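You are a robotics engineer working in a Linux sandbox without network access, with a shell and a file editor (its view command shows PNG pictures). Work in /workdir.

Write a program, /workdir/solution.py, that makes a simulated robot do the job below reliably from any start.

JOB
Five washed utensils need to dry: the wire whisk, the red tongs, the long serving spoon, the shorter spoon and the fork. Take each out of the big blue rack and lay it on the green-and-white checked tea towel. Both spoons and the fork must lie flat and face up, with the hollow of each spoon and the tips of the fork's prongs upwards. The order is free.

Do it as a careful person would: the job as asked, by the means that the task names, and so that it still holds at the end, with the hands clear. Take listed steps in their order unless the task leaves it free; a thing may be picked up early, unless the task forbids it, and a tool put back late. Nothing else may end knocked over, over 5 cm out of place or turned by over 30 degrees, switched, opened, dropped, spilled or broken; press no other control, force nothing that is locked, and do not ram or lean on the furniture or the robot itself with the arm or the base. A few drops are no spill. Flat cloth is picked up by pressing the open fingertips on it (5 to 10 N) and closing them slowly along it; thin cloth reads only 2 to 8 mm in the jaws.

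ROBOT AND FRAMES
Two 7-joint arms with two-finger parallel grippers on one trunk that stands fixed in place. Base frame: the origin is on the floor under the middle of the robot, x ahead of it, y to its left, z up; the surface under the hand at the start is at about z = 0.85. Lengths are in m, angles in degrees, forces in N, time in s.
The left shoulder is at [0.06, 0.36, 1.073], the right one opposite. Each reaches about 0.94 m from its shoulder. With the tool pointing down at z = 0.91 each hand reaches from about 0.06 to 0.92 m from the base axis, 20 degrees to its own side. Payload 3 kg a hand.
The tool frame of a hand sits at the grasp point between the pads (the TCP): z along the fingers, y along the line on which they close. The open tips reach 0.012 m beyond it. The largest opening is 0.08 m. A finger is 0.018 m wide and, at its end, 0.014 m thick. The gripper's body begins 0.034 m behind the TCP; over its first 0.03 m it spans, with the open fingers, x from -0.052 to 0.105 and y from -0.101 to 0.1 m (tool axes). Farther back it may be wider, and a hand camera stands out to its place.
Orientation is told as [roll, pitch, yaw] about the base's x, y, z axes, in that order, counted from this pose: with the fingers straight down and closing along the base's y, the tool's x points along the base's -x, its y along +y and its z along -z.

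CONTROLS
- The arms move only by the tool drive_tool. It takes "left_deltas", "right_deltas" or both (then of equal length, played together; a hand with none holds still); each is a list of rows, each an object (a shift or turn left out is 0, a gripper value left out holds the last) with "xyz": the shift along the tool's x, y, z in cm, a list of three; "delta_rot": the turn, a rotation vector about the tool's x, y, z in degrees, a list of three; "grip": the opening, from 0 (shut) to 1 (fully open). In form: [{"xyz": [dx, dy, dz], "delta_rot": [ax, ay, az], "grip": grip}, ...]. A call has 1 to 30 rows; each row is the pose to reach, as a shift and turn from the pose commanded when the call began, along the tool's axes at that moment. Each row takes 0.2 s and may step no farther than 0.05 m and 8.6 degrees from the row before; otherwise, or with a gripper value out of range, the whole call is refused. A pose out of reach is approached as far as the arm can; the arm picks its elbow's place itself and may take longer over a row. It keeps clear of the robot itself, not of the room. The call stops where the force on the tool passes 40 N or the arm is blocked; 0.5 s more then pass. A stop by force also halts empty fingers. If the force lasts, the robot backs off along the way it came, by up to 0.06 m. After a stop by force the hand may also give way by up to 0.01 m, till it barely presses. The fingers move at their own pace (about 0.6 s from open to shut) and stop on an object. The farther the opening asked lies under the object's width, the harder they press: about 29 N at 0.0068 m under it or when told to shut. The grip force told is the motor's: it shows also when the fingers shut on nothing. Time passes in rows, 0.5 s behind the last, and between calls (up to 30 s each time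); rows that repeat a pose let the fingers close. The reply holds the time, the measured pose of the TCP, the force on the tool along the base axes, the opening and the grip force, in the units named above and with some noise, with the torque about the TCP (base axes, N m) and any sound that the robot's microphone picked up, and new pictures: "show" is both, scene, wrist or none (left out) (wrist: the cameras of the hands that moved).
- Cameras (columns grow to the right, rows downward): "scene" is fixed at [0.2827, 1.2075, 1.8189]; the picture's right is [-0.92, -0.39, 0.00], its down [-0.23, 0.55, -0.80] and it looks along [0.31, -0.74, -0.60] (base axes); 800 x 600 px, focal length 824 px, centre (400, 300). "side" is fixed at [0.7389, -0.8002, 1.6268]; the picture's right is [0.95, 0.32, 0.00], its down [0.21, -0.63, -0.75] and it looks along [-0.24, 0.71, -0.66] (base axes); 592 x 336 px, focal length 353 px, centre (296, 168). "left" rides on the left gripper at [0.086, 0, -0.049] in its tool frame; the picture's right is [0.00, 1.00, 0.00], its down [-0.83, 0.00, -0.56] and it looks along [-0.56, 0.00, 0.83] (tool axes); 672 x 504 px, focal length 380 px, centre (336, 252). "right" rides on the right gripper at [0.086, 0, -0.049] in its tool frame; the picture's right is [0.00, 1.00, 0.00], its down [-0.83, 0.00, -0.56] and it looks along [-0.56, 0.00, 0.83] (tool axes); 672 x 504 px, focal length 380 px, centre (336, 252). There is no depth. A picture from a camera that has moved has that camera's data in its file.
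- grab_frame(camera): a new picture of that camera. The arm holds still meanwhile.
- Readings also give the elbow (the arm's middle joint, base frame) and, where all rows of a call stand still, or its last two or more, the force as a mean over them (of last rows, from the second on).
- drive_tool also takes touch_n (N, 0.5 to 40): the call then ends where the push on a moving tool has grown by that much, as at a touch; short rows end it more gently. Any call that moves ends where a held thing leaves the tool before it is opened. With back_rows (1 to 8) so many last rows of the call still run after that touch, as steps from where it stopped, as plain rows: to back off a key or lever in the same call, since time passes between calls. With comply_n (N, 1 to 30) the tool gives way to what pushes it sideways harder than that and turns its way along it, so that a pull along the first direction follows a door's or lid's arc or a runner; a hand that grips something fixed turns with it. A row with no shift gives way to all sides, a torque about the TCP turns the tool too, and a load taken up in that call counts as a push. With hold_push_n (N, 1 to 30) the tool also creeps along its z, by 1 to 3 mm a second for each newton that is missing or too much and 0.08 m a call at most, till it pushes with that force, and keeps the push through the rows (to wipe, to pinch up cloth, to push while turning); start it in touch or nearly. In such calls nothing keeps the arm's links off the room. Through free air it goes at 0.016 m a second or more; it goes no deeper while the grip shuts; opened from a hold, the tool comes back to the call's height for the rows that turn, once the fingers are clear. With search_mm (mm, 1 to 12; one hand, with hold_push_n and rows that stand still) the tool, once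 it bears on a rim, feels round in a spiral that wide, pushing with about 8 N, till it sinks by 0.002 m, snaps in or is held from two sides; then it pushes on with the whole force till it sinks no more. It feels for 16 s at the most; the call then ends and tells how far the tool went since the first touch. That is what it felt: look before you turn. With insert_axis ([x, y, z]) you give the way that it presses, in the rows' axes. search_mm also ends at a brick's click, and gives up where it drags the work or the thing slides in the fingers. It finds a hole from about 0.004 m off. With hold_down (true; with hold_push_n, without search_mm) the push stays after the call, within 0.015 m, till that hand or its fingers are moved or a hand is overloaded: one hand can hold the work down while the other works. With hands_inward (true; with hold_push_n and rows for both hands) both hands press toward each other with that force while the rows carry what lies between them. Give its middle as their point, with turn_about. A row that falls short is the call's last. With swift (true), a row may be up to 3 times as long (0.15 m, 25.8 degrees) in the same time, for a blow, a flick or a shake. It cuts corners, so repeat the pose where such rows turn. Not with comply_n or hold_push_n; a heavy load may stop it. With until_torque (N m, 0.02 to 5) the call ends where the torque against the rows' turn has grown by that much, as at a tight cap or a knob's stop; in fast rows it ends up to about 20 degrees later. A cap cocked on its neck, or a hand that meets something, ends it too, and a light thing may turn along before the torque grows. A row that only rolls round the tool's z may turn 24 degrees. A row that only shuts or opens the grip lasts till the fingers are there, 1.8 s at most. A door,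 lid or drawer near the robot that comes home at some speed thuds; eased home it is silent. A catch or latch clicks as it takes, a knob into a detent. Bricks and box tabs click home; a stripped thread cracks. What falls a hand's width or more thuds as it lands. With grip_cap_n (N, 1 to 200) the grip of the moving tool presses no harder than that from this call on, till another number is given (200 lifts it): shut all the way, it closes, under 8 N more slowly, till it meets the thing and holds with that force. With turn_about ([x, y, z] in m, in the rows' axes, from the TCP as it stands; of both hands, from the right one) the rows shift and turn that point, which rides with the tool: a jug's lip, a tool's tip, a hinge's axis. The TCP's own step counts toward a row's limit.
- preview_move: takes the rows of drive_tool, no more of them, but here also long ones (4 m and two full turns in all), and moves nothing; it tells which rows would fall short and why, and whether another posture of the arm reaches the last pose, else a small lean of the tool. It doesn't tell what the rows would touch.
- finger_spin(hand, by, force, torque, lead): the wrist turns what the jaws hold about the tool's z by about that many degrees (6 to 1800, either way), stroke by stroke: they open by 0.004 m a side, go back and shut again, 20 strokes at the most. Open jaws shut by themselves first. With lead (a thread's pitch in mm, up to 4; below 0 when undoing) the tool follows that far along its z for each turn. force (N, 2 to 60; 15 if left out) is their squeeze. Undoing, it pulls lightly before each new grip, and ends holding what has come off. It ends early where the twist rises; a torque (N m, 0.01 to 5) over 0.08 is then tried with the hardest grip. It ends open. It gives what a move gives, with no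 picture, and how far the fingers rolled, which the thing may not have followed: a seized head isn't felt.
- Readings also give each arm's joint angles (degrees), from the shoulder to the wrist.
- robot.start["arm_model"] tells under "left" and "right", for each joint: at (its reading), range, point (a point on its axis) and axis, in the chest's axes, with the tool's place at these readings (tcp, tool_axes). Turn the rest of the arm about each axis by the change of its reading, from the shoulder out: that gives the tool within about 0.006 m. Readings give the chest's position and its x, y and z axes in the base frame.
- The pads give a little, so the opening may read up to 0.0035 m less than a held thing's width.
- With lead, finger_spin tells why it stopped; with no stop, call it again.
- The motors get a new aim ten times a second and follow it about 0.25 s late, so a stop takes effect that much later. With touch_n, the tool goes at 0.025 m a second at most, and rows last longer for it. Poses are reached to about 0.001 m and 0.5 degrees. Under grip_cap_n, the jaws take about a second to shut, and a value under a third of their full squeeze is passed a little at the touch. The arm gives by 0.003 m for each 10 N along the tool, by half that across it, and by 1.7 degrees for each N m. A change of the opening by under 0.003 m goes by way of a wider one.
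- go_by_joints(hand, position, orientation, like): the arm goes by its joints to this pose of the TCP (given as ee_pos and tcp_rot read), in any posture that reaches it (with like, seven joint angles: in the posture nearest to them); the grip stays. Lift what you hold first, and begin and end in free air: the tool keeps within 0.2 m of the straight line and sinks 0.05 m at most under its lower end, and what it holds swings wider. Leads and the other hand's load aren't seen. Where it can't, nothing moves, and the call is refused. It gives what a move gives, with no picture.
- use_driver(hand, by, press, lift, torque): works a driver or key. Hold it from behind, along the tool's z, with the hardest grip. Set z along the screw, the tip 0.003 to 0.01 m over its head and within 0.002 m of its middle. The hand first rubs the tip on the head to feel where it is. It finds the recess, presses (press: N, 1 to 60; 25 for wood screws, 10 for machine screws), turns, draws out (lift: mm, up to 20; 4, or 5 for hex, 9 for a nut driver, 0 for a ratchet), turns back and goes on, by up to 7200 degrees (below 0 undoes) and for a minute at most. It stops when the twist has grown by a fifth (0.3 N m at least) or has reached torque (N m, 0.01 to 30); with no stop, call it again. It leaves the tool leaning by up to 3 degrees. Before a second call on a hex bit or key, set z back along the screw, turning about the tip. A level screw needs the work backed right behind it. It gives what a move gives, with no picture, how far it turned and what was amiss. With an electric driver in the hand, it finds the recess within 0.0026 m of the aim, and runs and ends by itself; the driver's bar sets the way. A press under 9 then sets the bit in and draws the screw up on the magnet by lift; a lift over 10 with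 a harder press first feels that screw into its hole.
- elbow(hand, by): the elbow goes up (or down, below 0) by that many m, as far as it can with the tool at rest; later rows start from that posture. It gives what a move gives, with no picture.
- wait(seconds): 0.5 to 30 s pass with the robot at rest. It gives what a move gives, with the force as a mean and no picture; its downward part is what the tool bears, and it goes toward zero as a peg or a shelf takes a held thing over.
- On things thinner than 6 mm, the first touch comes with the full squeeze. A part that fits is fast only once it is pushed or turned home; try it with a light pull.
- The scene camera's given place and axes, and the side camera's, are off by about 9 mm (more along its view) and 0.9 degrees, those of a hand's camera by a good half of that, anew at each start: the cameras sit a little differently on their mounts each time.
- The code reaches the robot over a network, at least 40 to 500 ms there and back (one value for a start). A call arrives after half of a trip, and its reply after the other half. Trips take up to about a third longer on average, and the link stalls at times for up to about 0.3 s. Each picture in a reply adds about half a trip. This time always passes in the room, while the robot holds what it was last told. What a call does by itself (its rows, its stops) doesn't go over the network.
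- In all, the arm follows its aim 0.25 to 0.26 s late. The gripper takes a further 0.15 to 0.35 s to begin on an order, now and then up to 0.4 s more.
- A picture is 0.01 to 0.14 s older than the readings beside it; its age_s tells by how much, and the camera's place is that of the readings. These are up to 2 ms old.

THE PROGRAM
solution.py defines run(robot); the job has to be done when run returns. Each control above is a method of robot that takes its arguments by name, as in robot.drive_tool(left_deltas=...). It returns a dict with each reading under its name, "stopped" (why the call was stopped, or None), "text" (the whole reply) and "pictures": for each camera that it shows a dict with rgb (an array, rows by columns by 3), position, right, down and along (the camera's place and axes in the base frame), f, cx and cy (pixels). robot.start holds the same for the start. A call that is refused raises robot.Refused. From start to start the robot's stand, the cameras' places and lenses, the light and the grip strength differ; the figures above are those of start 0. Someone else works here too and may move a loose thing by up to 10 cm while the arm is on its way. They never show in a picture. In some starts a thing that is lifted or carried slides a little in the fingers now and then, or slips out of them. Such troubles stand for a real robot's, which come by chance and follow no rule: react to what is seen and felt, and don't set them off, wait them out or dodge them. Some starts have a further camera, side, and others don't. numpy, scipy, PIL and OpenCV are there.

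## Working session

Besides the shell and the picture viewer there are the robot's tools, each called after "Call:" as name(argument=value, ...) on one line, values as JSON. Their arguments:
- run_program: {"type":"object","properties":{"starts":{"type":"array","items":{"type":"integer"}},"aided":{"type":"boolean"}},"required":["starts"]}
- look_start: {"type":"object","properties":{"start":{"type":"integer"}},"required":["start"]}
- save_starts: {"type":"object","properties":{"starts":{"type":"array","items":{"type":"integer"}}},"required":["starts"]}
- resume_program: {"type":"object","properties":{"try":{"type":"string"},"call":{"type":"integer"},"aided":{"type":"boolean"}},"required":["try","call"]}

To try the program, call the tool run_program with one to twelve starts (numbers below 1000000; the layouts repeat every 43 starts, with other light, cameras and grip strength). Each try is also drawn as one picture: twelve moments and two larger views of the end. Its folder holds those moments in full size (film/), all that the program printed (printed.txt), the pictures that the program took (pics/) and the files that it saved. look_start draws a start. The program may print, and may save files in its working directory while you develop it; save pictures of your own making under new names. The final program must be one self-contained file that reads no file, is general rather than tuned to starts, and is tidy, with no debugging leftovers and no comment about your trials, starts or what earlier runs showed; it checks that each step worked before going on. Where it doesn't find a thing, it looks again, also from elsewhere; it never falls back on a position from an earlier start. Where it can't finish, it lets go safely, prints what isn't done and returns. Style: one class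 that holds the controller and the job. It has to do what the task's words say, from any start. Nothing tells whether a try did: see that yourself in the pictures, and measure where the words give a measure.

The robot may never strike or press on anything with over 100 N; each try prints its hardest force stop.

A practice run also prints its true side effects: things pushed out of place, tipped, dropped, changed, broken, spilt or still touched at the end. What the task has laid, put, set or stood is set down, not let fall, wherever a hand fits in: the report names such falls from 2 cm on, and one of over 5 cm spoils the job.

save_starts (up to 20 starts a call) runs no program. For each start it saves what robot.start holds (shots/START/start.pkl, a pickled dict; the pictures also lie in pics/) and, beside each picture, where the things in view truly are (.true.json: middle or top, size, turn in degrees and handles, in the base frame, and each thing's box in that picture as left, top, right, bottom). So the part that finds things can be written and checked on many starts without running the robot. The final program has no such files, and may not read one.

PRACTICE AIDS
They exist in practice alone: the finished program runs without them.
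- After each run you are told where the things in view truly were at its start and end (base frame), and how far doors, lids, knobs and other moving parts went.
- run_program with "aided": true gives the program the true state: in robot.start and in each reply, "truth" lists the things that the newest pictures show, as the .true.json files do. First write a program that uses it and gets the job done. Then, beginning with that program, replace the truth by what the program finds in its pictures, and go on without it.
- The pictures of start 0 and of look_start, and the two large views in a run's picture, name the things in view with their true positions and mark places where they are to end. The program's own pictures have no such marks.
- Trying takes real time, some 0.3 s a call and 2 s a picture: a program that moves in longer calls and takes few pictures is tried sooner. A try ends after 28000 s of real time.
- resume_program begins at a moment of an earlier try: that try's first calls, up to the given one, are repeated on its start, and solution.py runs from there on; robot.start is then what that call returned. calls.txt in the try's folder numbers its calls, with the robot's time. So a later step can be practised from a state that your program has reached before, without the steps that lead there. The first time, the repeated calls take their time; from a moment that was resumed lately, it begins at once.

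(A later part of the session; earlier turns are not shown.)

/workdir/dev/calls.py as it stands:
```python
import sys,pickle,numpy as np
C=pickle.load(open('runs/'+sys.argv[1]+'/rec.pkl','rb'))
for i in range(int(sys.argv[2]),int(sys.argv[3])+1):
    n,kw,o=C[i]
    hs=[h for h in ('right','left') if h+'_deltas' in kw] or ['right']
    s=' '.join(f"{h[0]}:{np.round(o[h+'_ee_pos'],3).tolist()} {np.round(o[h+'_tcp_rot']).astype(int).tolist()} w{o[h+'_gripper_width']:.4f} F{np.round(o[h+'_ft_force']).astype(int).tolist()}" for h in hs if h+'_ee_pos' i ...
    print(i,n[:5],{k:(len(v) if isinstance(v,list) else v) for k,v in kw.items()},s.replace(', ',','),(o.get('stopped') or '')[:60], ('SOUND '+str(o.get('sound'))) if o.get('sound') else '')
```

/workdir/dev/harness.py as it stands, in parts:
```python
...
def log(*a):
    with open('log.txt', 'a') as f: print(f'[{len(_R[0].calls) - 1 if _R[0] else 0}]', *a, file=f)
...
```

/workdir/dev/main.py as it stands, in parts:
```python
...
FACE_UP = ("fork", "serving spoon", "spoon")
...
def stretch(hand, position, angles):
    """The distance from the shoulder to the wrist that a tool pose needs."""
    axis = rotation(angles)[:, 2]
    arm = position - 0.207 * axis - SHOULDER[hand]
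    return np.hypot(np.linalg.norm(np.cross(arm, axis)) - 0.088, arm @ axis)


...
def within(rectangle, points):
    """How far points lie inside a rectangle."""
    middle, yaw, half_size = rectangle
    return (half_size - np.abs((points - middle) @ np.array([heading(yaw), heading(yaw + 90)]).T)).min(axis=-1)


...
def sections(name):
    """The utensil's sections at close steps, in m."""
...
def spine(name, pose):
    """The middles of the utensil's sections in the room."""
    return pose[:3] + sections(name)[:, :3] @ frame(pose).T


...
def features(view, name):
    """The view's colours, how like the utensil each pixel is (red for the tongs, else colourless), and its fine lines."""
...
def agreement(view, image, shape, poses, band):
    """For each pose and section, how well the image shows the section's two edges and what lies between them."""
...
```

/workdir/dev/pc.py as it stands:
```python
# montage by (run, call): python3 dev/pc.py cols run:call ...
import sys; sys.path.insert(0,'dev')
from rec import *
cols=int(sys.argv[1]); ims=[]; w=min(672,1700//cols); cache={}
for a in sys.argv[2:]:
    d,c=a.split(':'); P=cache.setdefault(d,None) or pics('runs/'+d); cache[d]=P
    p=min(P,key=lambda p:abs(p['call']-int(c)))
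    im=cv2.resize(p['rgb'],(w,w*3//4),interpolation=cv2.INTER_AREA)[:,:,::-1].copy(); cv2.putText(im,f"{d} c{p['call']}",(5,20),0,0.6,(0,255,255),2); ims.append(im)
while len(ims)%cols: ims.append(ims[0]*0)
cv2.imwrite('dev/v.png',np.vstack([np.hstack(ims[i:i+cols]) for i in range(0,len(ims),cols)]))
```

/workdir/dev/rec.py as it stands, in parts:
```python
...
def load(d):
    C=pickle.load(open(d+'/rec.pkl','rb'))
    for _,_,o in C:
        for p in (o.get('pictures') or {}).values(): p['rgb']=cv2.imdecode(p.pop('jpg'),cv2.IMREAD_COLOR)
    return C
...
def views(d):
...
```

```bash
cd /workdir; for s in 3 13 17 16; do echo == $s; grep -E "DROP|\] (pick|set_down|turn_over|pull_clear|search)|END" runs/014_start$s/log.txt | sed -E 's/ +/ /g; s/\|.*//; s/[0-9.]+s$//' | cut -c1-100 | awk 'NR>8' | tr '\n' ';' | cut -c1-3300; echo; done
```

```text
== 3
[134] pick (serving spoon -1) -> (0.012 -1) z=1.0201 w=0.0090 ;[136] DROP serving spoon 73.38732969398478;[145] search fork:0.58 serving spoon:0.71 spoon:0.78 ;[151] search fork:0.52 ;[157] search fork:0.47 ;[163] search fork:0.47 ;[190] pull_clear (serving spoon 0.0502) -> None z=0.8971 w=0.0000 ;[197] search fork:0.57 serving spoon:0.80 spoon:0.70 ;[203] search fork:0.52 ;[209] search fork:0.48 ;[215] search fork:0.43 ;[247] pick (spoon 1) -> (-0.012 1) z=1.0210 w=0.0072 ;[249] DROP spoon 82.96220535578709;[258] search fork:0.58 serving spoon:0.79 spoon:0.55 ;[264] search fork:0.54 spoon:0.53 ;[270] search fork:0.47 spoon:0.49 ;[276] search fork:0.47 ;[307] pick (serving spoon -1) -> (0.012 -1) z=1.0198 w=0.0096 ;[322] set_down (serving spoon 0.012 -1 right) -> True z=1.0180 w=0.0217 ;[331] search fork:0.56 spoon:0.63 ;[337] search fork:0.53 ;[343] search fork:0.53 ;[349] search ;[380] search fork:0.59 spoon:0.56 ;[386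] search spoon:0.53 ;[392] search spoon:0.47 ;[398] search spoon:0.47 ;[430] search fork:0.55 spoon:0.54 ;[436] search fork:0.54 spoon:0.53 ;[442] search fork:0.56 spoon:0.43 ;[448] search fork:0.48 ;[475] END clock 1169.1 cpu 172 {'tongs': 1, 'whisk': 9, 'fork': 99, 'serving spoon': 7, 'spoon': 14};

== 13
[133] pick (serving spoon 1) -> (0.012 1) z=1.0187 w=0.0083 ;[135] DROP serving spoon 63.078106411609404;[144] search fork:0.78 serving spoon:0.67 spoon:0.67 ;[160] pull_clear (serving spoon 0.0442) -> None z=0.8972 w=0.0000 ;[167] search fork:0.74 serving spoon:0.79 spoon:0.55 ;[184] pick (fork -1) -> None z=0.8878 w=0.0303 ;[191] search fork:0.75 serving spoon:0.81 spoon:0.64 ;[208] pull_clear (serving spoon 0.05089) -> None z=0.8931 w=0.0000 ;[215] search fork:0.77 serving spoon:0.74 spoon:0.62 ;[237] pick (spoon -1) -> (0 -1) z=1.0193 w=0.0054 ;[239] DROP spoon -84.90154407162731;[248] search fork:0.90 serving spoon:0.78 spoon:0.62 ;[271] pick (fork -1) -> (-0.008 -1) z=1.0205 w=0.0068 ;[286] set_down (fork -0.008 -1 right) -> True z=1.0199 w=0.0178 ;[301] pick (serving spoon 1) -> (0.012 1) z=1.0191 w=0.0086 ;[315] set_down (serving spoon 0.012 1 right) -> True z=1.0193 w=0.0214 ;[327] pull_clear (spoon 0.05385) -> None z=0.8783 w=0.0000 ;[334] search spoon:0.73 ;[352] pull_clear (spoon 0.07224) -> None z=0.8889 w=0.0000 ;[359] search spoon:0.89 ;[380] pick (spoon -1) -> (0.012 -1) z=1.0197 w=0.0055 ;[399] search spoon:0.92 ;[421] pick (spoon -1) -> (0.012 -1) z=1.0212 w=0.0054 ;[440] search spoon:0.93 ;[462] pick (spoon -1) -> (0.012 -1) z=1.0198 w=0.0053 ;[481] search spoon:0.85 ;[503] pick (spoon -1) -> (0.012 -1) z=1.0199 w=0.0051 ;[522] search spoon:0.89 ;[611] END clock 1200.4 cpu 125 {'tongs': 0, 'whisk': 3, 'fork': 1, 'serving spoon': 5, 'spoon': 0};

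== 17
[130] DROP fork 67.57625736800827;[139] search fork:0.90 serving spoon:0.86 spoon:0.73 ;[161] pick (serving spoon -1) -> (0.012 -1) z=1.0204 w=0.0092 ;[163] DROP serving spoon 72.2055709171136;[172] search fork:0.87 serving spoon:0.63 spoon:0.81 ;[193] pick (spoon -1) -> (0 -1) z=1.0200 w=0.0067 ;[195] DROP spoon -79.39810828036386;[204] search fork:0.93 serving spoon:0.72 spoon:0.81 ;[225] pick (serving spoon -1) -> (0.012 -1) z=1.0216 w=0.0091 ;[239] set_down (serving spoon 0.012 -1 right) -> True z=1.0203 w=0.0219 ;[255] pick (fork -1) -> (-0.008 -1) z=1.0190 w=0.0071 ;[270] set_down (fork -0.008 -1 right) -> True z=1.0208 w=0.0181 ;[281] pull_clear (spoon 0.06471) -> None z=0.8800 w=0.0001 ;[288] search spoon:0.83 ;[307] pick (spoon 1) -> None z=0.8813 w=0.0021 ;[319] search spoon:0.88 ;[341] pick (spoon 1) -> None z=1.0199 w=0.0000 ;[347] search spoon:0.85 ;[364] pull_clear (spoon 0.07035) -> None z=0.8788 w=0.0000 ;[371] search spoon:0.70 ;[384] pick (spoon 1) -> None z=0.9898 w=0.0801 ;[391] search spoon:0.72 ;[404] pick (spoon 1) -> None z=0.9907 w=0.0801 ;[411] search spoon:0.70 ;[497] END clock 1068.3 cpu 102 {'tongs': 1, 'whisk': 0, 'fork': 1, 'serving spoon': 9, 'spoon': 17};

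== 16
[132] pick (fork -1) -> (-0.008 1) z=1.0208 w=0.0068 ;[146] set_down (fork -0.008 1 right) -> True z=1.0202 w=0.0189 ;[162] pick (serving spoon -1) -> (0.012 -1) z=1.0180 w=0.0091 ;[164] DROP serving spoon -70.94274386164325;[173] search serving spoon:0.77 spoon:0.63 ;[195] pick (serving spoon -1) -> (-0.021 1) z=1.0202 w=0.0104 ;[211] turn_over (serving spoon -0.021 1) -> False z=1.0997 w=0.0106 ;[227] search serving spoon:0.57 spoon:0.76 ;[233] search serving spoon:0.46 ;[239] search serving spoon:0.49 ;[245] search serving spoon:0.45 ;[268] pick (spoon 1) -> (0 1) z=1.0209 w=0.0061 ;[270] DROP spoon 76.25221411430624;[279] search serving spoon:0.54 spoon:0.67 ;[285] search serving spoon:0.47 ;[291] search serving spoon:0.47 ;[297] search serving spoon:0.48 ;[326] pull_clear (spoon 0.05179) -> None z=0.8798 w=0.0000 ;[333] search serving spoon:0.56 spoon:0.65 ;[339] search serving spoon:0.46 ;[345] search serving spoon:0.47 ;[351] search serving spoon:0.48 ;[383] pick (spoon 1) -> (-0.033 -1) z=1.0175 w=0.0082 ;[399] turn_over (spoon -0.033 -1) -> True z=1.1081 w=0.0799 ;[409] set_down (spoon 0 -1 left) -> True z=1.1081 w=0.0799 ;[420] search serving spoon:0.57 ;[426] search serving spoon:0.44 ;[432] search serving spoon:0.48 ;[438] search serving spoon:0.43 ;[481] search serving spoon:0.58 ;[527] search serving spoon:0.60 ;[567] END clock 1156.0 cpu 138 {'tongs': 1, 'whisk': 4, 'fork': 1, 'serving spoon': 17, 'spoon': 5};
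```

```bash
cd /workdir; python3 dev/calls.py 014_start13 378 393; grep -E "^\[(35|36|37|38)[0-9]\]" runs/014_start13/log.txt | cut -c1-170; echo; python3 dev/calls.py 014_start17 379 386;  grep -E "^\[(28|29|30|31|32|33|34|35|36|37|38)[0-9]\]" runs/014_start17/log.txt | grep -v choose| cut -c1-170
```

```text
378 drive {'right_deltas': 2} r:[0.484,-0.609,0.879] [0,15,58] w0.0055 F[0,0,0]  
379 drive {'right_deltas': 4} r:[0.484,-0.609,0.897] [0,15,58] w0.0055 F[-1,0,-1]  
380 drive {'right_deltas': 5} r:[0.484,-0.609,1.02] [0,15,58] w0.0055 F[0,0,-1]  
381 drive {'right_deltas': 3} r:[0.484,-0.609,1.15] [0,15,58] w0.0055 F[0,1,-1]  
382 drive {'right_deltas': 16} r:[0.49,-0.506,1.149] [0,15,178] w0.0055 F[0,0,-1]  
383 wait {'seconds': 0.5} r:[0.49,-0.506,1.149] [0,15,178] w0.0055 F[-1,0,0]  
384 drive {'right_deltas': 1} r:[0.49,-0.506,1.15] [0,15,178] w0.0055 F[0,0,0]  
385 drive {'right_deltas': 15} r:[0.485,-0.609,1.151] [0,15,58] w0.0055 F[0,-1,-1]  
386 drive {'right_deltas': 3} r:[0.484,-0.61,1.022] [0,15,58] w0.0055 F[1,1,0]  
387 drive {'right_deltas': 29, 'touch_n': 3} r:[0.485,-0.61,0.935] [0,15,58] w0.0055 F[1,1,0]  
388 drive {'right_deltas': 28, 'touch_n': 3} r:[0.485,-0.61,0.879] [0,15,58] w0.0055 F[1,0,0] stopped in row 20 (right hand): the force on the tool change 
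389 wait {'seconds': 0.5} r:[0.485,-0.61,0.879] [0,15,58] w0.0055 F[1,0,-1]  
390 drive {'right_deltas': 2} r:[0.485,-0.61,0.879] [0,15,58] w0.0187 F[0,0,0]  
391 drive {'right_deltas': 2} r:[0.485,-0.61,0.879] [0,15,58] w0.0305 F[0,0,1]  
392 drive {'right_deltas': 4} r:[0.485,-0.61,0.904] [0,15,58] w0.0305 F[-1,1,0]  
393 drive {'right_deltas': 4} r:[0.486,-0.61,1.02] [0,15,58] w0.0305 F[0,1,0]  
[351]   TRUTH spoon [0.489, -0.653, 0.872] 59.0 -> [0.49, -0.625, 0.872] 58.0 tilt 4
[352] pull_clear (spoon 0.07224) -> None z=0.8889 w=0.0000 0.0s
[359] search spoon:0.89 | {spoon:[0.4896,-0.6239,0.8623,58.1,-1.5,0.]}
[368]   fit spoon ([0.4893,-0.6232,0.8625,57.7,-0.7,1.6] 0.911) true [0.49, -0.625, 0.872] 58.0 2
[368]   fit spoon ([0.4875,-0.628,0.8779,57.1,-8.4,183.5] 0.6775) true [0.49, -0.625, 0.872] 58.0 2
[368] inspect (spoon) -> None False 0.5s
[368] choose_spot (spoon) -> (-1 [0.4267,0.113,0.854,187.1,0.,0.]) z=1.0600 w=0.0799 0.1s
[372]   fit spoon ([0.488,-0.626,0.8625,57.5,-0.7,1.6] 0.8119) true [0.49, -0.625, 0.872] 58.0 2
[372]   fit spoon ([0.488,-0.626,0.8625,57.4,-0.7,1.6] 0.8123) true [0.49, -0.625, 0.872] 58.0 2
[375]   STOP the force on the tool changed by as  [0.4842, -0.609, 0.8774] [-0.7, 0.6, 0.0] 0.0541
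[378]   TRUTH spoon [0.49, -0.625, 0.872] 58.0 -> [0.48, -0.618, 0.872] 55.0 tilt 16
[380] pick (spoon -1) -> (0.012 -1) z=1.0197 w=0.0055 0.5s
[388]   STOP the force on the tool changed by as  [0.4852, -0.6101, 0.8789] [0.6, 0.0, 0.1] 0.0055

379 wait {'seconds': 0.5} r:[0.4,-0.277,1.056] [0,-14,-90] w0.0801 F[0,0,0]  
380 grab_ {'camera': 'right'}   
381 drive {'right_deltas': 18} r:[0.378,-0.318,1.038] [0,1,45] w0.0801 F[-1,0,0]  
382 drive {'right_deltas': 18} r:[0.354,-0.358,1.021] [0,15,180] w0.0801 F[0,0,0]  
383 drive {'right_deltas': 4} r:[0.354,-0.359,0.99] [0,15,180] w0.0801 F[0,0,1]  
384 wait {'seconds': 0.5} r:[0.354,-0.359,0.99] [0,15,180] w0.0801 F[0,1,0]  
385 drive {'right_deltas': 2} r:[0.353,-0.359,1.019] [0,15,180] w0.0801 F[-1,0,0]  
386 drive {'right_deltas': 24} r:[0.386,-0.449,1.158] [0,-2,0] w0.0801 F[0,0,0]  
[280]   TRUTH spoon [0.415, -0.301, 0.869] -65.0 -> [0.416, -0.331, 0.869] -62.0 tilt 173
[281] pull_clear (spoon 0.06471) -> None z=0.8800 w=0.0001 0.0s
[282]   TRUTH spoon [0.416, -0.331, 0.869] -62.0 -> [0.415, -0.332, 0.873] -62.0 tilt 177
[288] search spoon:0.83 | {spoon:[0.4153,-0.3306,0.8852,295.2,-6.3,180.]}
[297]   fit spoon ([0.4183,-0.3344,0.8645,298.3,11.,0.4] 0.7112) true [0.415, -0.332, 0.873] -62.0 177
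[297]   fit spoon ([0.4199,-0.3378,0.8814,298.4,2.6,181.1] 0.9095) true [0.415, -0.332, 0.873] -62.0 177
[297] inspect (spoon) -> None False 0.5s
[301]   fit spoon ([0.4201,-0.3374,0.8814,298.6,2.6,181.1] 0.7657) true [0.415, -0.332, 0.873] -62.0 177
[301]   fit spoon ([0.4201,-0.3373,0.8814,298.6,2.6,181.1] 0.7621) true [0.415, -0.332, 0.873] -62.0 177
[304]   STOP the force on the tool changed by as  [0.3933, -0.3293, 0.8771] [0.5, -0.2, -0.2] 0.072
[307]   TRUTH spoon [0.415, -0.332, 0.873] -62.0 -> [0.404, -0.339, 0.877] -52.0 tilt 91
[307] pick (spoon 1) -> None z=0.8813 w=0.0021 0.5s
[308]   STOP the force on the tool changed by as  [0.3939, -0.3291, 0.8814] [0.2, -0.1, -0.7] 0.0021
[310]   TRUTH spoon [0.404, -0.34, 0.877] -51.0 -> [0.405, -0.339, 0.872] -38.0 tilt 17
[319] search spoon:0.88 | {spoon:[0.4043,-0.3367,0.8614,320.8,2.2,0.]}
[328]   fit spoon ([0.4059,-0.3347,0.8624,321.9,0.2,14.3] 0.968) true [0.405, -0.339, 0.872] -38.0 17
[328]   fit spoon ([0.4049,-0.3379,0.8765,320.5,-5.6,187.] 0.6538) true [0.405, -0.339, 0.872] -38.0 17
[328] inspect (spoon) -> None False 0.6s
[333]   fit spoon ([0.4051,-0.3336,0.8624,322.3,0.2,14.3] 0.6345) true [0.405, -0.339, 0.872] -38.0 17
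[333]   fit spoon ([0.4051,-0.3336,0.8624,322.3,0.2,14.3] 0.6343) true [0.405, -0.339, 0.872] -38.0 17
[336]   STOP the force on the tool changed by as  [0.4143, -0.3408, 0.8776] [-0.1, 0.5, 0.7] 0.0304
[339]   TRUTH spoon [0.405, -0.339, 0.872] -38.0 -> [0.407, -0.336, 0.872] -39.0 tilt 7
[341]   TRUTH spoon [0.407, -0.336, 0.89] -39.0 -> [0.37, -0.304, 0.872] -39.0 tilt 17
[341] pick (spoon 1) -> None z=1.0199 w=0.0000 0.5s
[347] search spoon:0.85 | {spoon:[0.3691,-0.301,0.8606,319.3,1.4,0.]}
[356]   fit spoon ([0.3718,-0.3,0.8624,320.3,-0.1,15.2] 0.8784) true [0.37, -0.304, 0.872] -39.0 17
[356]   fit spoon ([0.371,-0.3035,0.8767,319.1,-6.1,186.9] 0.5924) true [0.37, -0.304, 0.872] -39.0 17
[356] inspect (spoon) -> None False 0.5s
[361]   STOP the force on the tool changed by as  [0.3718, -0.2815, 0.8768] [-0.4, 0.7, -0.3] 0.0
[364]   TRUTH spoon [0.37, -0.304, 0.872] -39.0 -> [0.355, -0.362, 0.872] 0.0 tilt 17
[364] pull_clear (spoon 0.07035) -> None z=0.8788 w=0.0000 0.0s
[371] search spoon:0.70 | {spoon:[0.353,-0.3611,0.8823,-0.5,-7.4,180.]}
[380]   fit spoon ([0.3539,-0.3587,0.8623,-0.3,-0.4,14.5] 0.7865) true [0.355, -0.362, 0.872] 0.0 17
[380]   fit spoon ([0.3526,-0.3621,0.8777,-1.8,-5.5,190.7] 0.5895) true [0.355, -0.362, 0.872] 0.0 17
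[380] inspect (spoon) -> None False 0.5s
[384] pick (spoon 1) -> None z=0.9898 w=0.0801 0.1s
```

```bash
cd /workdir; python3 - <<'E'
import pickle,numpy as np
for d,cs in (('014_start13',(100,200,300,330,345,352,360,365,368,372,381,382)),('014_start17',(379,381,382,383)),('014_start16',(199,200,201,213,215,221,222,225,392,399,400,401,409,412,413))):
    C=pickle.load(open(f'/workdir/runs/{d}/rec.pkl','rb'))
    for i in cs:
        o=C[i][2]
        if 'right_ee_pos' not in o: continue
        print(d[-2:],i,np.round(o['right_ee_pos'],2),np.round(o['right_tcp_rot']),np.round(o['right_joint angles']), np.round(o['left_joint angles']) if d[-2:]=='16' and i>390 else '',[l for l in o['text'].splitlines() if ':' not in l[:30] and 'allow' not in l or 'short' in l])
E
```

```text
13 100 [ 0.36 -0.48  1.02] [  0.  15. -90.] [-18. -34.  -9. 159.   9.  62.  60.]  []
13 200 [ 0.46 -0.53  1.05] [  0. -14. 154.] [  73.  -75.  -70.  126.  -55.  106. -128.]  []
13 300 [ 0.46 -0.46  0.9 ] [ 0. 15. 91.] [-15.  -5.   2. 155. -30.  30. -77.]  []
13 330 [ 0.39 -0.5   1.16] [-0. -2.  0.] [-20. -39.  -2. 142.  -1.  74. -22.]  []
13 352 [ 0.49 -0.64  0.89] [ -0. -10. -90.] [-60.  11.  27. 138. -28.  30.  80.]  []
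13 360 [ 0.44 -0.63  1.11] [  -0.   27. -173.] [  18.  -44.  -55.  144.  -24.   44. -207.]  []
13 381 [ 0.48 -0.61  1.15] [ 0. 15. 58.] [  74.   38. -114.  120.   20.   76. -107.]  []
13 382 [ 0.49 -0.51  1.15] [  0.  15. 178.] [ 141.   28. -164.  138.   15.   56. -208.]  ['right hand out of reach, approached as far as the arm can: row 16 (row 16: joint 3, 7 at its end (1 is at the shoulder); short by 0.005 m and 9.0 degrees)']
17 379 [ 0.4  -0.28  1.06] [  0. -14. -90.] [-23. -42.  39. 152.  13.  65.  93.]  []
17 381 [ 0.38 -0.32  1.04] [ 0.  1. 45.] [ 11. -40.  -3. 160.  -3.  60. -35.]  []
17 382 [ 0.35 -0.36  1.02] [ -0.  15. 180.] [  29.  -64.  -34.  174.  -40.   56. -151.]  []
17 383 [ 0.35 -0.36  0.99] [ -0.  15. 180.] [  47.  -78.  -56.  174.  -66.   71. -136.]  ["right hand out of reach, approached as far as the arm can: row 2 (row 2: the arm would meet the robot's body; short by 0.005 m and 0.0 degrees)"]
16 199 [0.46 0.01 1.15] [   0.   15. -174.] [  26.  -10.   17.  121.   -8.   57. -138.]  []
16 200 [ 0.44 -0.05  1.1 ] [   0.   15. -174.] [  26.  -17.   14.  136.   -6.   48. -142.]  []
16 201 [0.45 0.   1.1 ] [-90.   0. 165.] [ 125.  -80.  -91.  156.  -16.  -27. -159.]  []
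16 213 [ 0.47 -0.03  1.15] [-82.   1. 153.] [ 117.  -56.  -78.  157.   -5.  -33. -143.]  ['right hand out of reach, approached as far as the arm can: row 3 (row 3: joint 6 at its end (1 is at the shoulder); short by 0.007 m and 3.0 degrees)']
16 215 [ 0.47 -0.03  1.15] [-82.   1. 153.] [ 116.  -56.  -78.  157.   -5.  -33. -142.]  ['right hand out of reach, approached as far as the arm can: row 1 (row 1: joint 6 at its end (1 is at the shoulder); short by 0.011 m and 5.0 degrees)']
16 221 [ 0.47 -0.03  1.16] [-81.   1. 154.] [ 115.  -58.  -73.  157.    6.  -30. -150.]  []
16 222 [ 0.39 -0.5   1.16] [-0. -2. -0.] [-67. -47.  33. 140.  25.  81. -47.]  []
16 225 [ 0.49 -0.45  1.26] [-0. 27. 90.] [ -52.  -33.   39.  119.   -6.   79. -106.]  []
16 392 [ 0.45 -0.    1.1 ] [-90.   0. 165.] [ 125.  -90.  -83.  156.   11.  -27. -186.] [ -43.  -55.   66.  165.  141.  103. -209.] []
16 399 [ 0.43 -0.1   1.11] [-83.  -0. 152.] [ 102.  -70.  -78.  171.   -1.  -32. -157.] [ -42.  -53.   72.  159.  146.   96. -208.] []
16 400 [ 0.43 -0.1   1.11] [-83.  -0. 152.] [ 102.  -70.  -78.  171.   -1.  -32. -157.] [ -46.  -80.   72.  144.   70.   77. -186.] []
16 401 [ 0.43 -0.1   1.11] [-83.  -0. 152.] [ 102.  -70.  -78.  171.   -1.  -32. -157.] [ -45.  -81.   84.  148.   82.   70. -188.] []
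16 409 [ 0.43 -0.1   1.11] [-83.  -0. 152.] [ 102.  -70.  -78.  171.   -1.  -32. -157.] [ -45.  -79.   72.  144.   70.   77. -186.] []
16 412 [0.39 0.06 1.1 ] [-19.  21. 178.] [  61.  -16.   -8.  141.  -15.   28. -118.] [-116.  -66.   41.  123.   40.  111.  -80.] []
16 413 [0.39 0.06 1.1 ] [-19.  21. 178.] [  61.  -16.   -8.  141.  -15.   28. -118.] [-116.  -66.   41.  123.   40.  111.  -80.] []
```

View /workdir/start0/pics/000_scene.png

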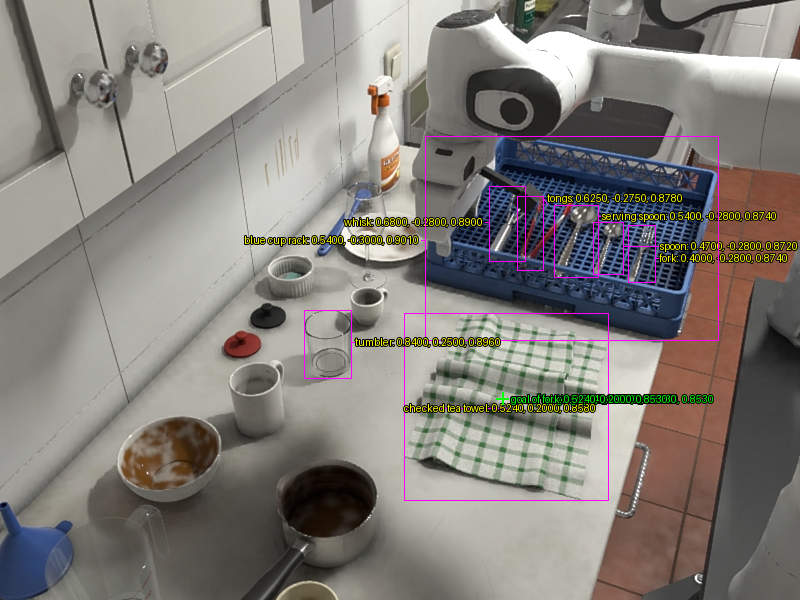

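```bash
cd /workdir; python3 dev/pc.py 3 014_start3:141 014_start3:144 014_start3:257 014_start16:226 014_start16:244 014_start13:143
```

```text
(no output)
```

View /workdir/dev/v.png

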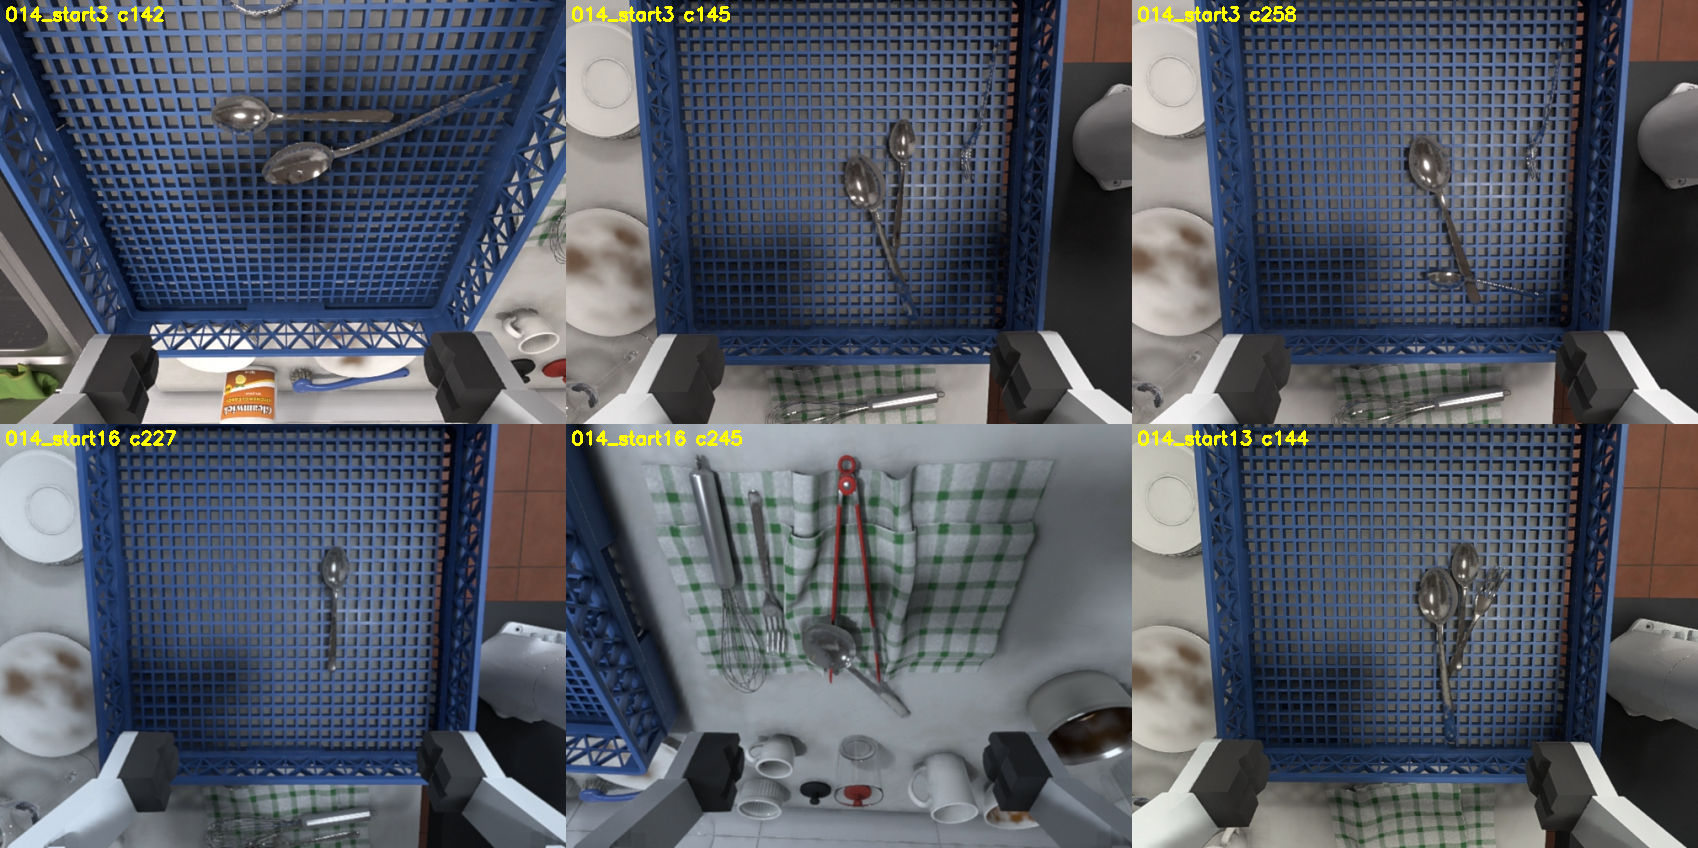

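```bash
cd /workdir; cat > dev/t20.py <<'E'
import sys; sys.path.insert(0,'dev')
from rec import *
import main, glob
from main import *
def parts(views,name,pose):
    shape=sections(name); marks=np.vstack([agreement(v,features(v,name),shape,pose[None],1.5) for v in views])
    head=shape[:,3]>0.008 if name!='serving spoon' else shape[:,3]>0.011
    return np.nanmean(marks[:,~head]),np.nanmean(marks[:,head])
rows=[]
for d in sorted(glob.glob('runs/014_*'))+['runs/013_start1','runs/013_start3','runs/013_start12']:
    V,info=views(d); N=pickle.load(open(d+'/notes.pkl','rb'))
    for c,n,_,out in N:
        if n!='search': continue
        vs=[v for v in V if v['call']<c][-2:]; T=vs[-1]['truth']
        for name,(pose,score) in out.items():
            if name not in FACE_UP: continue
            ok=np.linalg.norm(pose[:2]-T[name]['centre'][:2])<0.03
            rows.append((name,ok,score,*parts(vs,name,pose),T[name]['tilt']))
for name in FACE_UP:
    for ok in (True,False):
        r=np.array([x[2:] for x in rows if x[0]==name and x[1]==ok]); r=r[np.argsort(r[:,0])]
        print(name,ok,len(r),' '.join(f'{a:.2f}/{b:.2f}/{c:.2f}'+(f'({t:.0f})' if ok and t>25 else '') for a,b,c,t in (r[:12] if ok else r[-14:])))
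# j4 vs stretch
P=[]
for d in ('runs/014_start17','runs/014_start13'):
    for n,kw,o in pickle.load(open(d+'/rec.pkl','rb')):
        if n=='wait': P.append((o['right_joint angles'][3],stretch('right',np.array(o['right_ee_pos']),o['right_tcp_rot'][::-1]),o['right_joint angles'][4]))
P=np.array(P); P=P[np.argsort(-P[:,0])]; print(np.round(P[:40:3],3).tolist())
E
python3 dev/t20.py
```

```text
fork True 19 0.64/0.75/0.61 0.65/0.80/0.57 0.68/0.77/0.83 0.74/0.65/0.92 0.75/0.67/0.92 0.76/0.90/0.90 0.77/0.70/0.95 0.78/0.73/0.92 0.79/0.80/0.84 0.79/0.90/0.65 0.79/0.86/0.75 0.80/0.77/0.91
fork False 21 0.52/0.60/0.52 0.52/0.57/0.49 0.53/0.54/0.56 0.53/0.51/0.56 0.54/0.60/0.52 0.54/0.60/0.53 0.55/0.50/0.59 0.56/0.59/0.51 0.56/0.51/0.64 0.57/0.63/0.55 0.58/0.57/0.56 0.58/0.67/0.50 0.59/0.62/0.53 0.63/0.77/0.53
serving spoon True 25 0.45/0.34/0.58 0.63/0.65/0.63 0.67/0.70/0.64 0.71/0.67/0.77 0.72/0.71/0.73 0.73/0.85/0.58 0.74/0.91/0.49 0.75/0.86/0.59 0.75/0.88/0.59 0.77/0.94/0.56(171) 0.78/0.90/0.64 0.79/0.91/0.62
serving spoon False 17 0.46/0.50/0.39 0.47/0.50/0.42 0.47/0.59/0.32 0.47/0.59/0.32 0.48/0.41/0.55 0.48/0.64/0.10 0.48/0.59/0.33 0.49/0.52/nan 0.54/0.65/0.40 0.56/0.72/0.38 0.57/0.69/0.42 0.57/0.71/0.42 0.58/0.72/0.45 0.60/0.78/0.39
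spoon True 42 0.47/0.41/0.60 0.62/0.59/0.69(149) 0.62/0.70/0.48 0.63/0.66/0.63 0.64/0.68/0.62 0.65/0.65/0.68(177) 0.67/0.70/0.64 0.67/0.63/0.73(177) 0.67/0.76/0.56 0.70/0.60/0.82 0.70/0.71/0.71 0.70/0.65/0.78
spoon False 11 0.43/0.46/0.42 0.47/0.49/0.48 0.49/0.42/0.61 0.53/0.46/0.64 0.53/0.45/0.61 0.53/0.45/0.61 0.54/0.62/0.45 0.55/0.67/0.43 0.55/0.66/0.44 0.56/0.67/0.45 0.63/0.82/0.43
[[173.8, 0.2, -38.3], [173.7, 0.187, 55.3], [173.5, 0.183, -65.6], [173.2, 0.209, 27.9], [171.6, 0.212, -36.0], [169.6, 0.238, -2.9], [168.1, 0.246, -7.3], [167.0, 0.252, -0.3], [166.6, 0.23, -56.0], [166.5, 0.233, -49.5], [165.9, 0.247, 37.5], [165.0, 0.252, -36.6], [164.4, 0.259, 30.1], [163.9, 0.266, 21.8]]/workdir/dev/t20.py:8: RuntimeWarning: Mean of empty slice
  return np.nanmean(marks[:,~head]),np.nanmean(marks[:,head])
```

```bash
cd /workdir; cat > dev/t21.py <<'E'
import sys; sys.path.insert(0,'dev')
from rec import *
import main, glob,re,collections
from main import *
for d in sorted(glob.glob('runs/014_*')):
    N=pickle.load(open(d+'/notes.pkl','rb')); C=pickle.load(open(d+'/rec.pkl','rb')); rack=[n[2] for n in N if n[2].get('rack') is not None][0]['rack']
    seen=collections.defaultdict(list)
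    for c,n,_,out in N:
        if n!='search': continue
        T={}
        for _,_,o in C[:c]: T.update({t['name']:t for t in o.get('truth') or []})
        for name,(pose,score) in out.items():
            if np.linalg.norm(pose[:2]-T[name]['centre'][:2])>0.03:
                w=within(rack,spine(name,pose)); seen[(name[:4],round(w.min(),2),round(w.max(),2),round(pose[2],2))].append(round(score,2))
    print(d,{k:max(v) for k,v in seen.items()}.__repr__().replace('np.float64','').replace('(','').replace(')',''))
    F=collections.defaultdict(list)
    for l in open(d+'/log.txt'):
        m=re.match(r'\[(\d+)\]   fit (.*?) \(\[(.*?)\] (\S+)\) true \[(.*?)\]',l)
        if m: F[(int(m[1]),m[2])].append((float(m[4]),np.linalg.norm(np.array(eval(m[3]))[:2]-eval(m[5])[:2])))
    ins={int(re.match(r'\[(\d+)',l)[1]) for l in open(d+'/log.txt') if '] inspect' in l}
    for ok in (0,1): print('  inspect',ok,sorted(f'{max(v)[0]:.2f}{k[1][:2]}' for k,v in F.items() if k[0] in ins and len(v)==2 and (max(v)[1]<0.03)==ok)[:14])
E
python3 dev/t21.py
```

```text
runs/014_start13 {'spoo', 0.02, 0.03, 0.86: 0.55}
  inspect 0 []
  inspect 1 ['0.63se', '0.63se', '0.63se', '0.68sp', '0.70se', '0.72se', '0.79se', '0.80fo', '0.81fo', '0.81fo', '0.82sp', '0.83fo', '0.91sp', '0.91sp']
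runs/014_start16 {'serv', 0.02, 0.02, 0.88: 0.6, 'serv', -0.01, -0.01, 0.88: 0.47, 'serv', -0.02, 0.04, 0.88: 0.49, 'serv', -0.23, -0.23, 0.88: 0.48, 'serv', -0.11, -0.09, 0.87: 0.48, 'serv', -0.4, -0.13, 0.86: 0.44, 'serv', -0.4, -0.13, 0.85: 0.43, 'serv', 0.02, 0.03, 0.88: 0.58}
  inspect 0 ['0.29se', '0.29se', '0.29se', '0.30se', '0.32se', '0.34se']
  inspect 1 ['0.64fo', '0.65fo', '0.65fo', '0.73sp', '0.74sp', '0.74sp', '0.79sp', '0.79sp', '0.80se', '0.91fo']
runs/014_start17 {}
  inspect 0 []
  inspect 1 ['0.69se', '0.70se', '0.70se', '0.72se', '0.78fo', '0.79sp', '0.80fo', '0.80fo', '0.80sp', '0.81sp', '0.88sp', '0.91sp', '0.91sp', '0.97sp']
runs/014_start3 {'fork', 0.02, 0.02, 0.88: 0.63, 'fork', 0.02, 0.03, 0.86: 0.58, 'fork', -0.01, -0.01, 0.87: 0.52, 'fork', -0.23, -0.22, 0.84: 0.47, 'fork', -0.02, -0.01, 0.88: 0.54, 'fork', 0.02, 0.02, 0.87: 0.48, 'fork', -0.25, -0.06, 0.87: 0.43, 'fork', 0.06, 0.1, 0.88: 0.58, 'spoo', 0.02, 0.03, 0.86: 0.55, 'fork', -0.01, -0.0, 0.87: 0.54, 'spoo', -0.12, -0.09, 0.86: 0.53, 'fork', 0.02, 0.03, 0.88: 0.47, 'spoo', 0.1, 0.1, 0.87: 0.49, 'fork', -0.22, -0.22, 0.87: 0.47, 'fork', 0.03, 0.04, 0.88: 0.56, 'spoo', 0.02, 0.04, 0.86: 0.63, 'fork', 0.03, 0.05, 0.87: 0.56, 'fork', 0.03, 0.05, 0.86: 0.59, 'spoo', -0.25, -0.2, 0.89: 0.47, 'fork', 0.03, 0.04, 0.87: 0.55, 'fork', -0.23, -0.22, 0.86: 0.48}
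  inspect 0 ['0.31sp', '0.32sp', '0.32sp', '0.33sp', '0.36fo', '0.37fo', '0.38fo', '0.53fo']
  inspect 1 ['0.63se', '0.63se', '0.65se', '0.74se', '0.79se']
```

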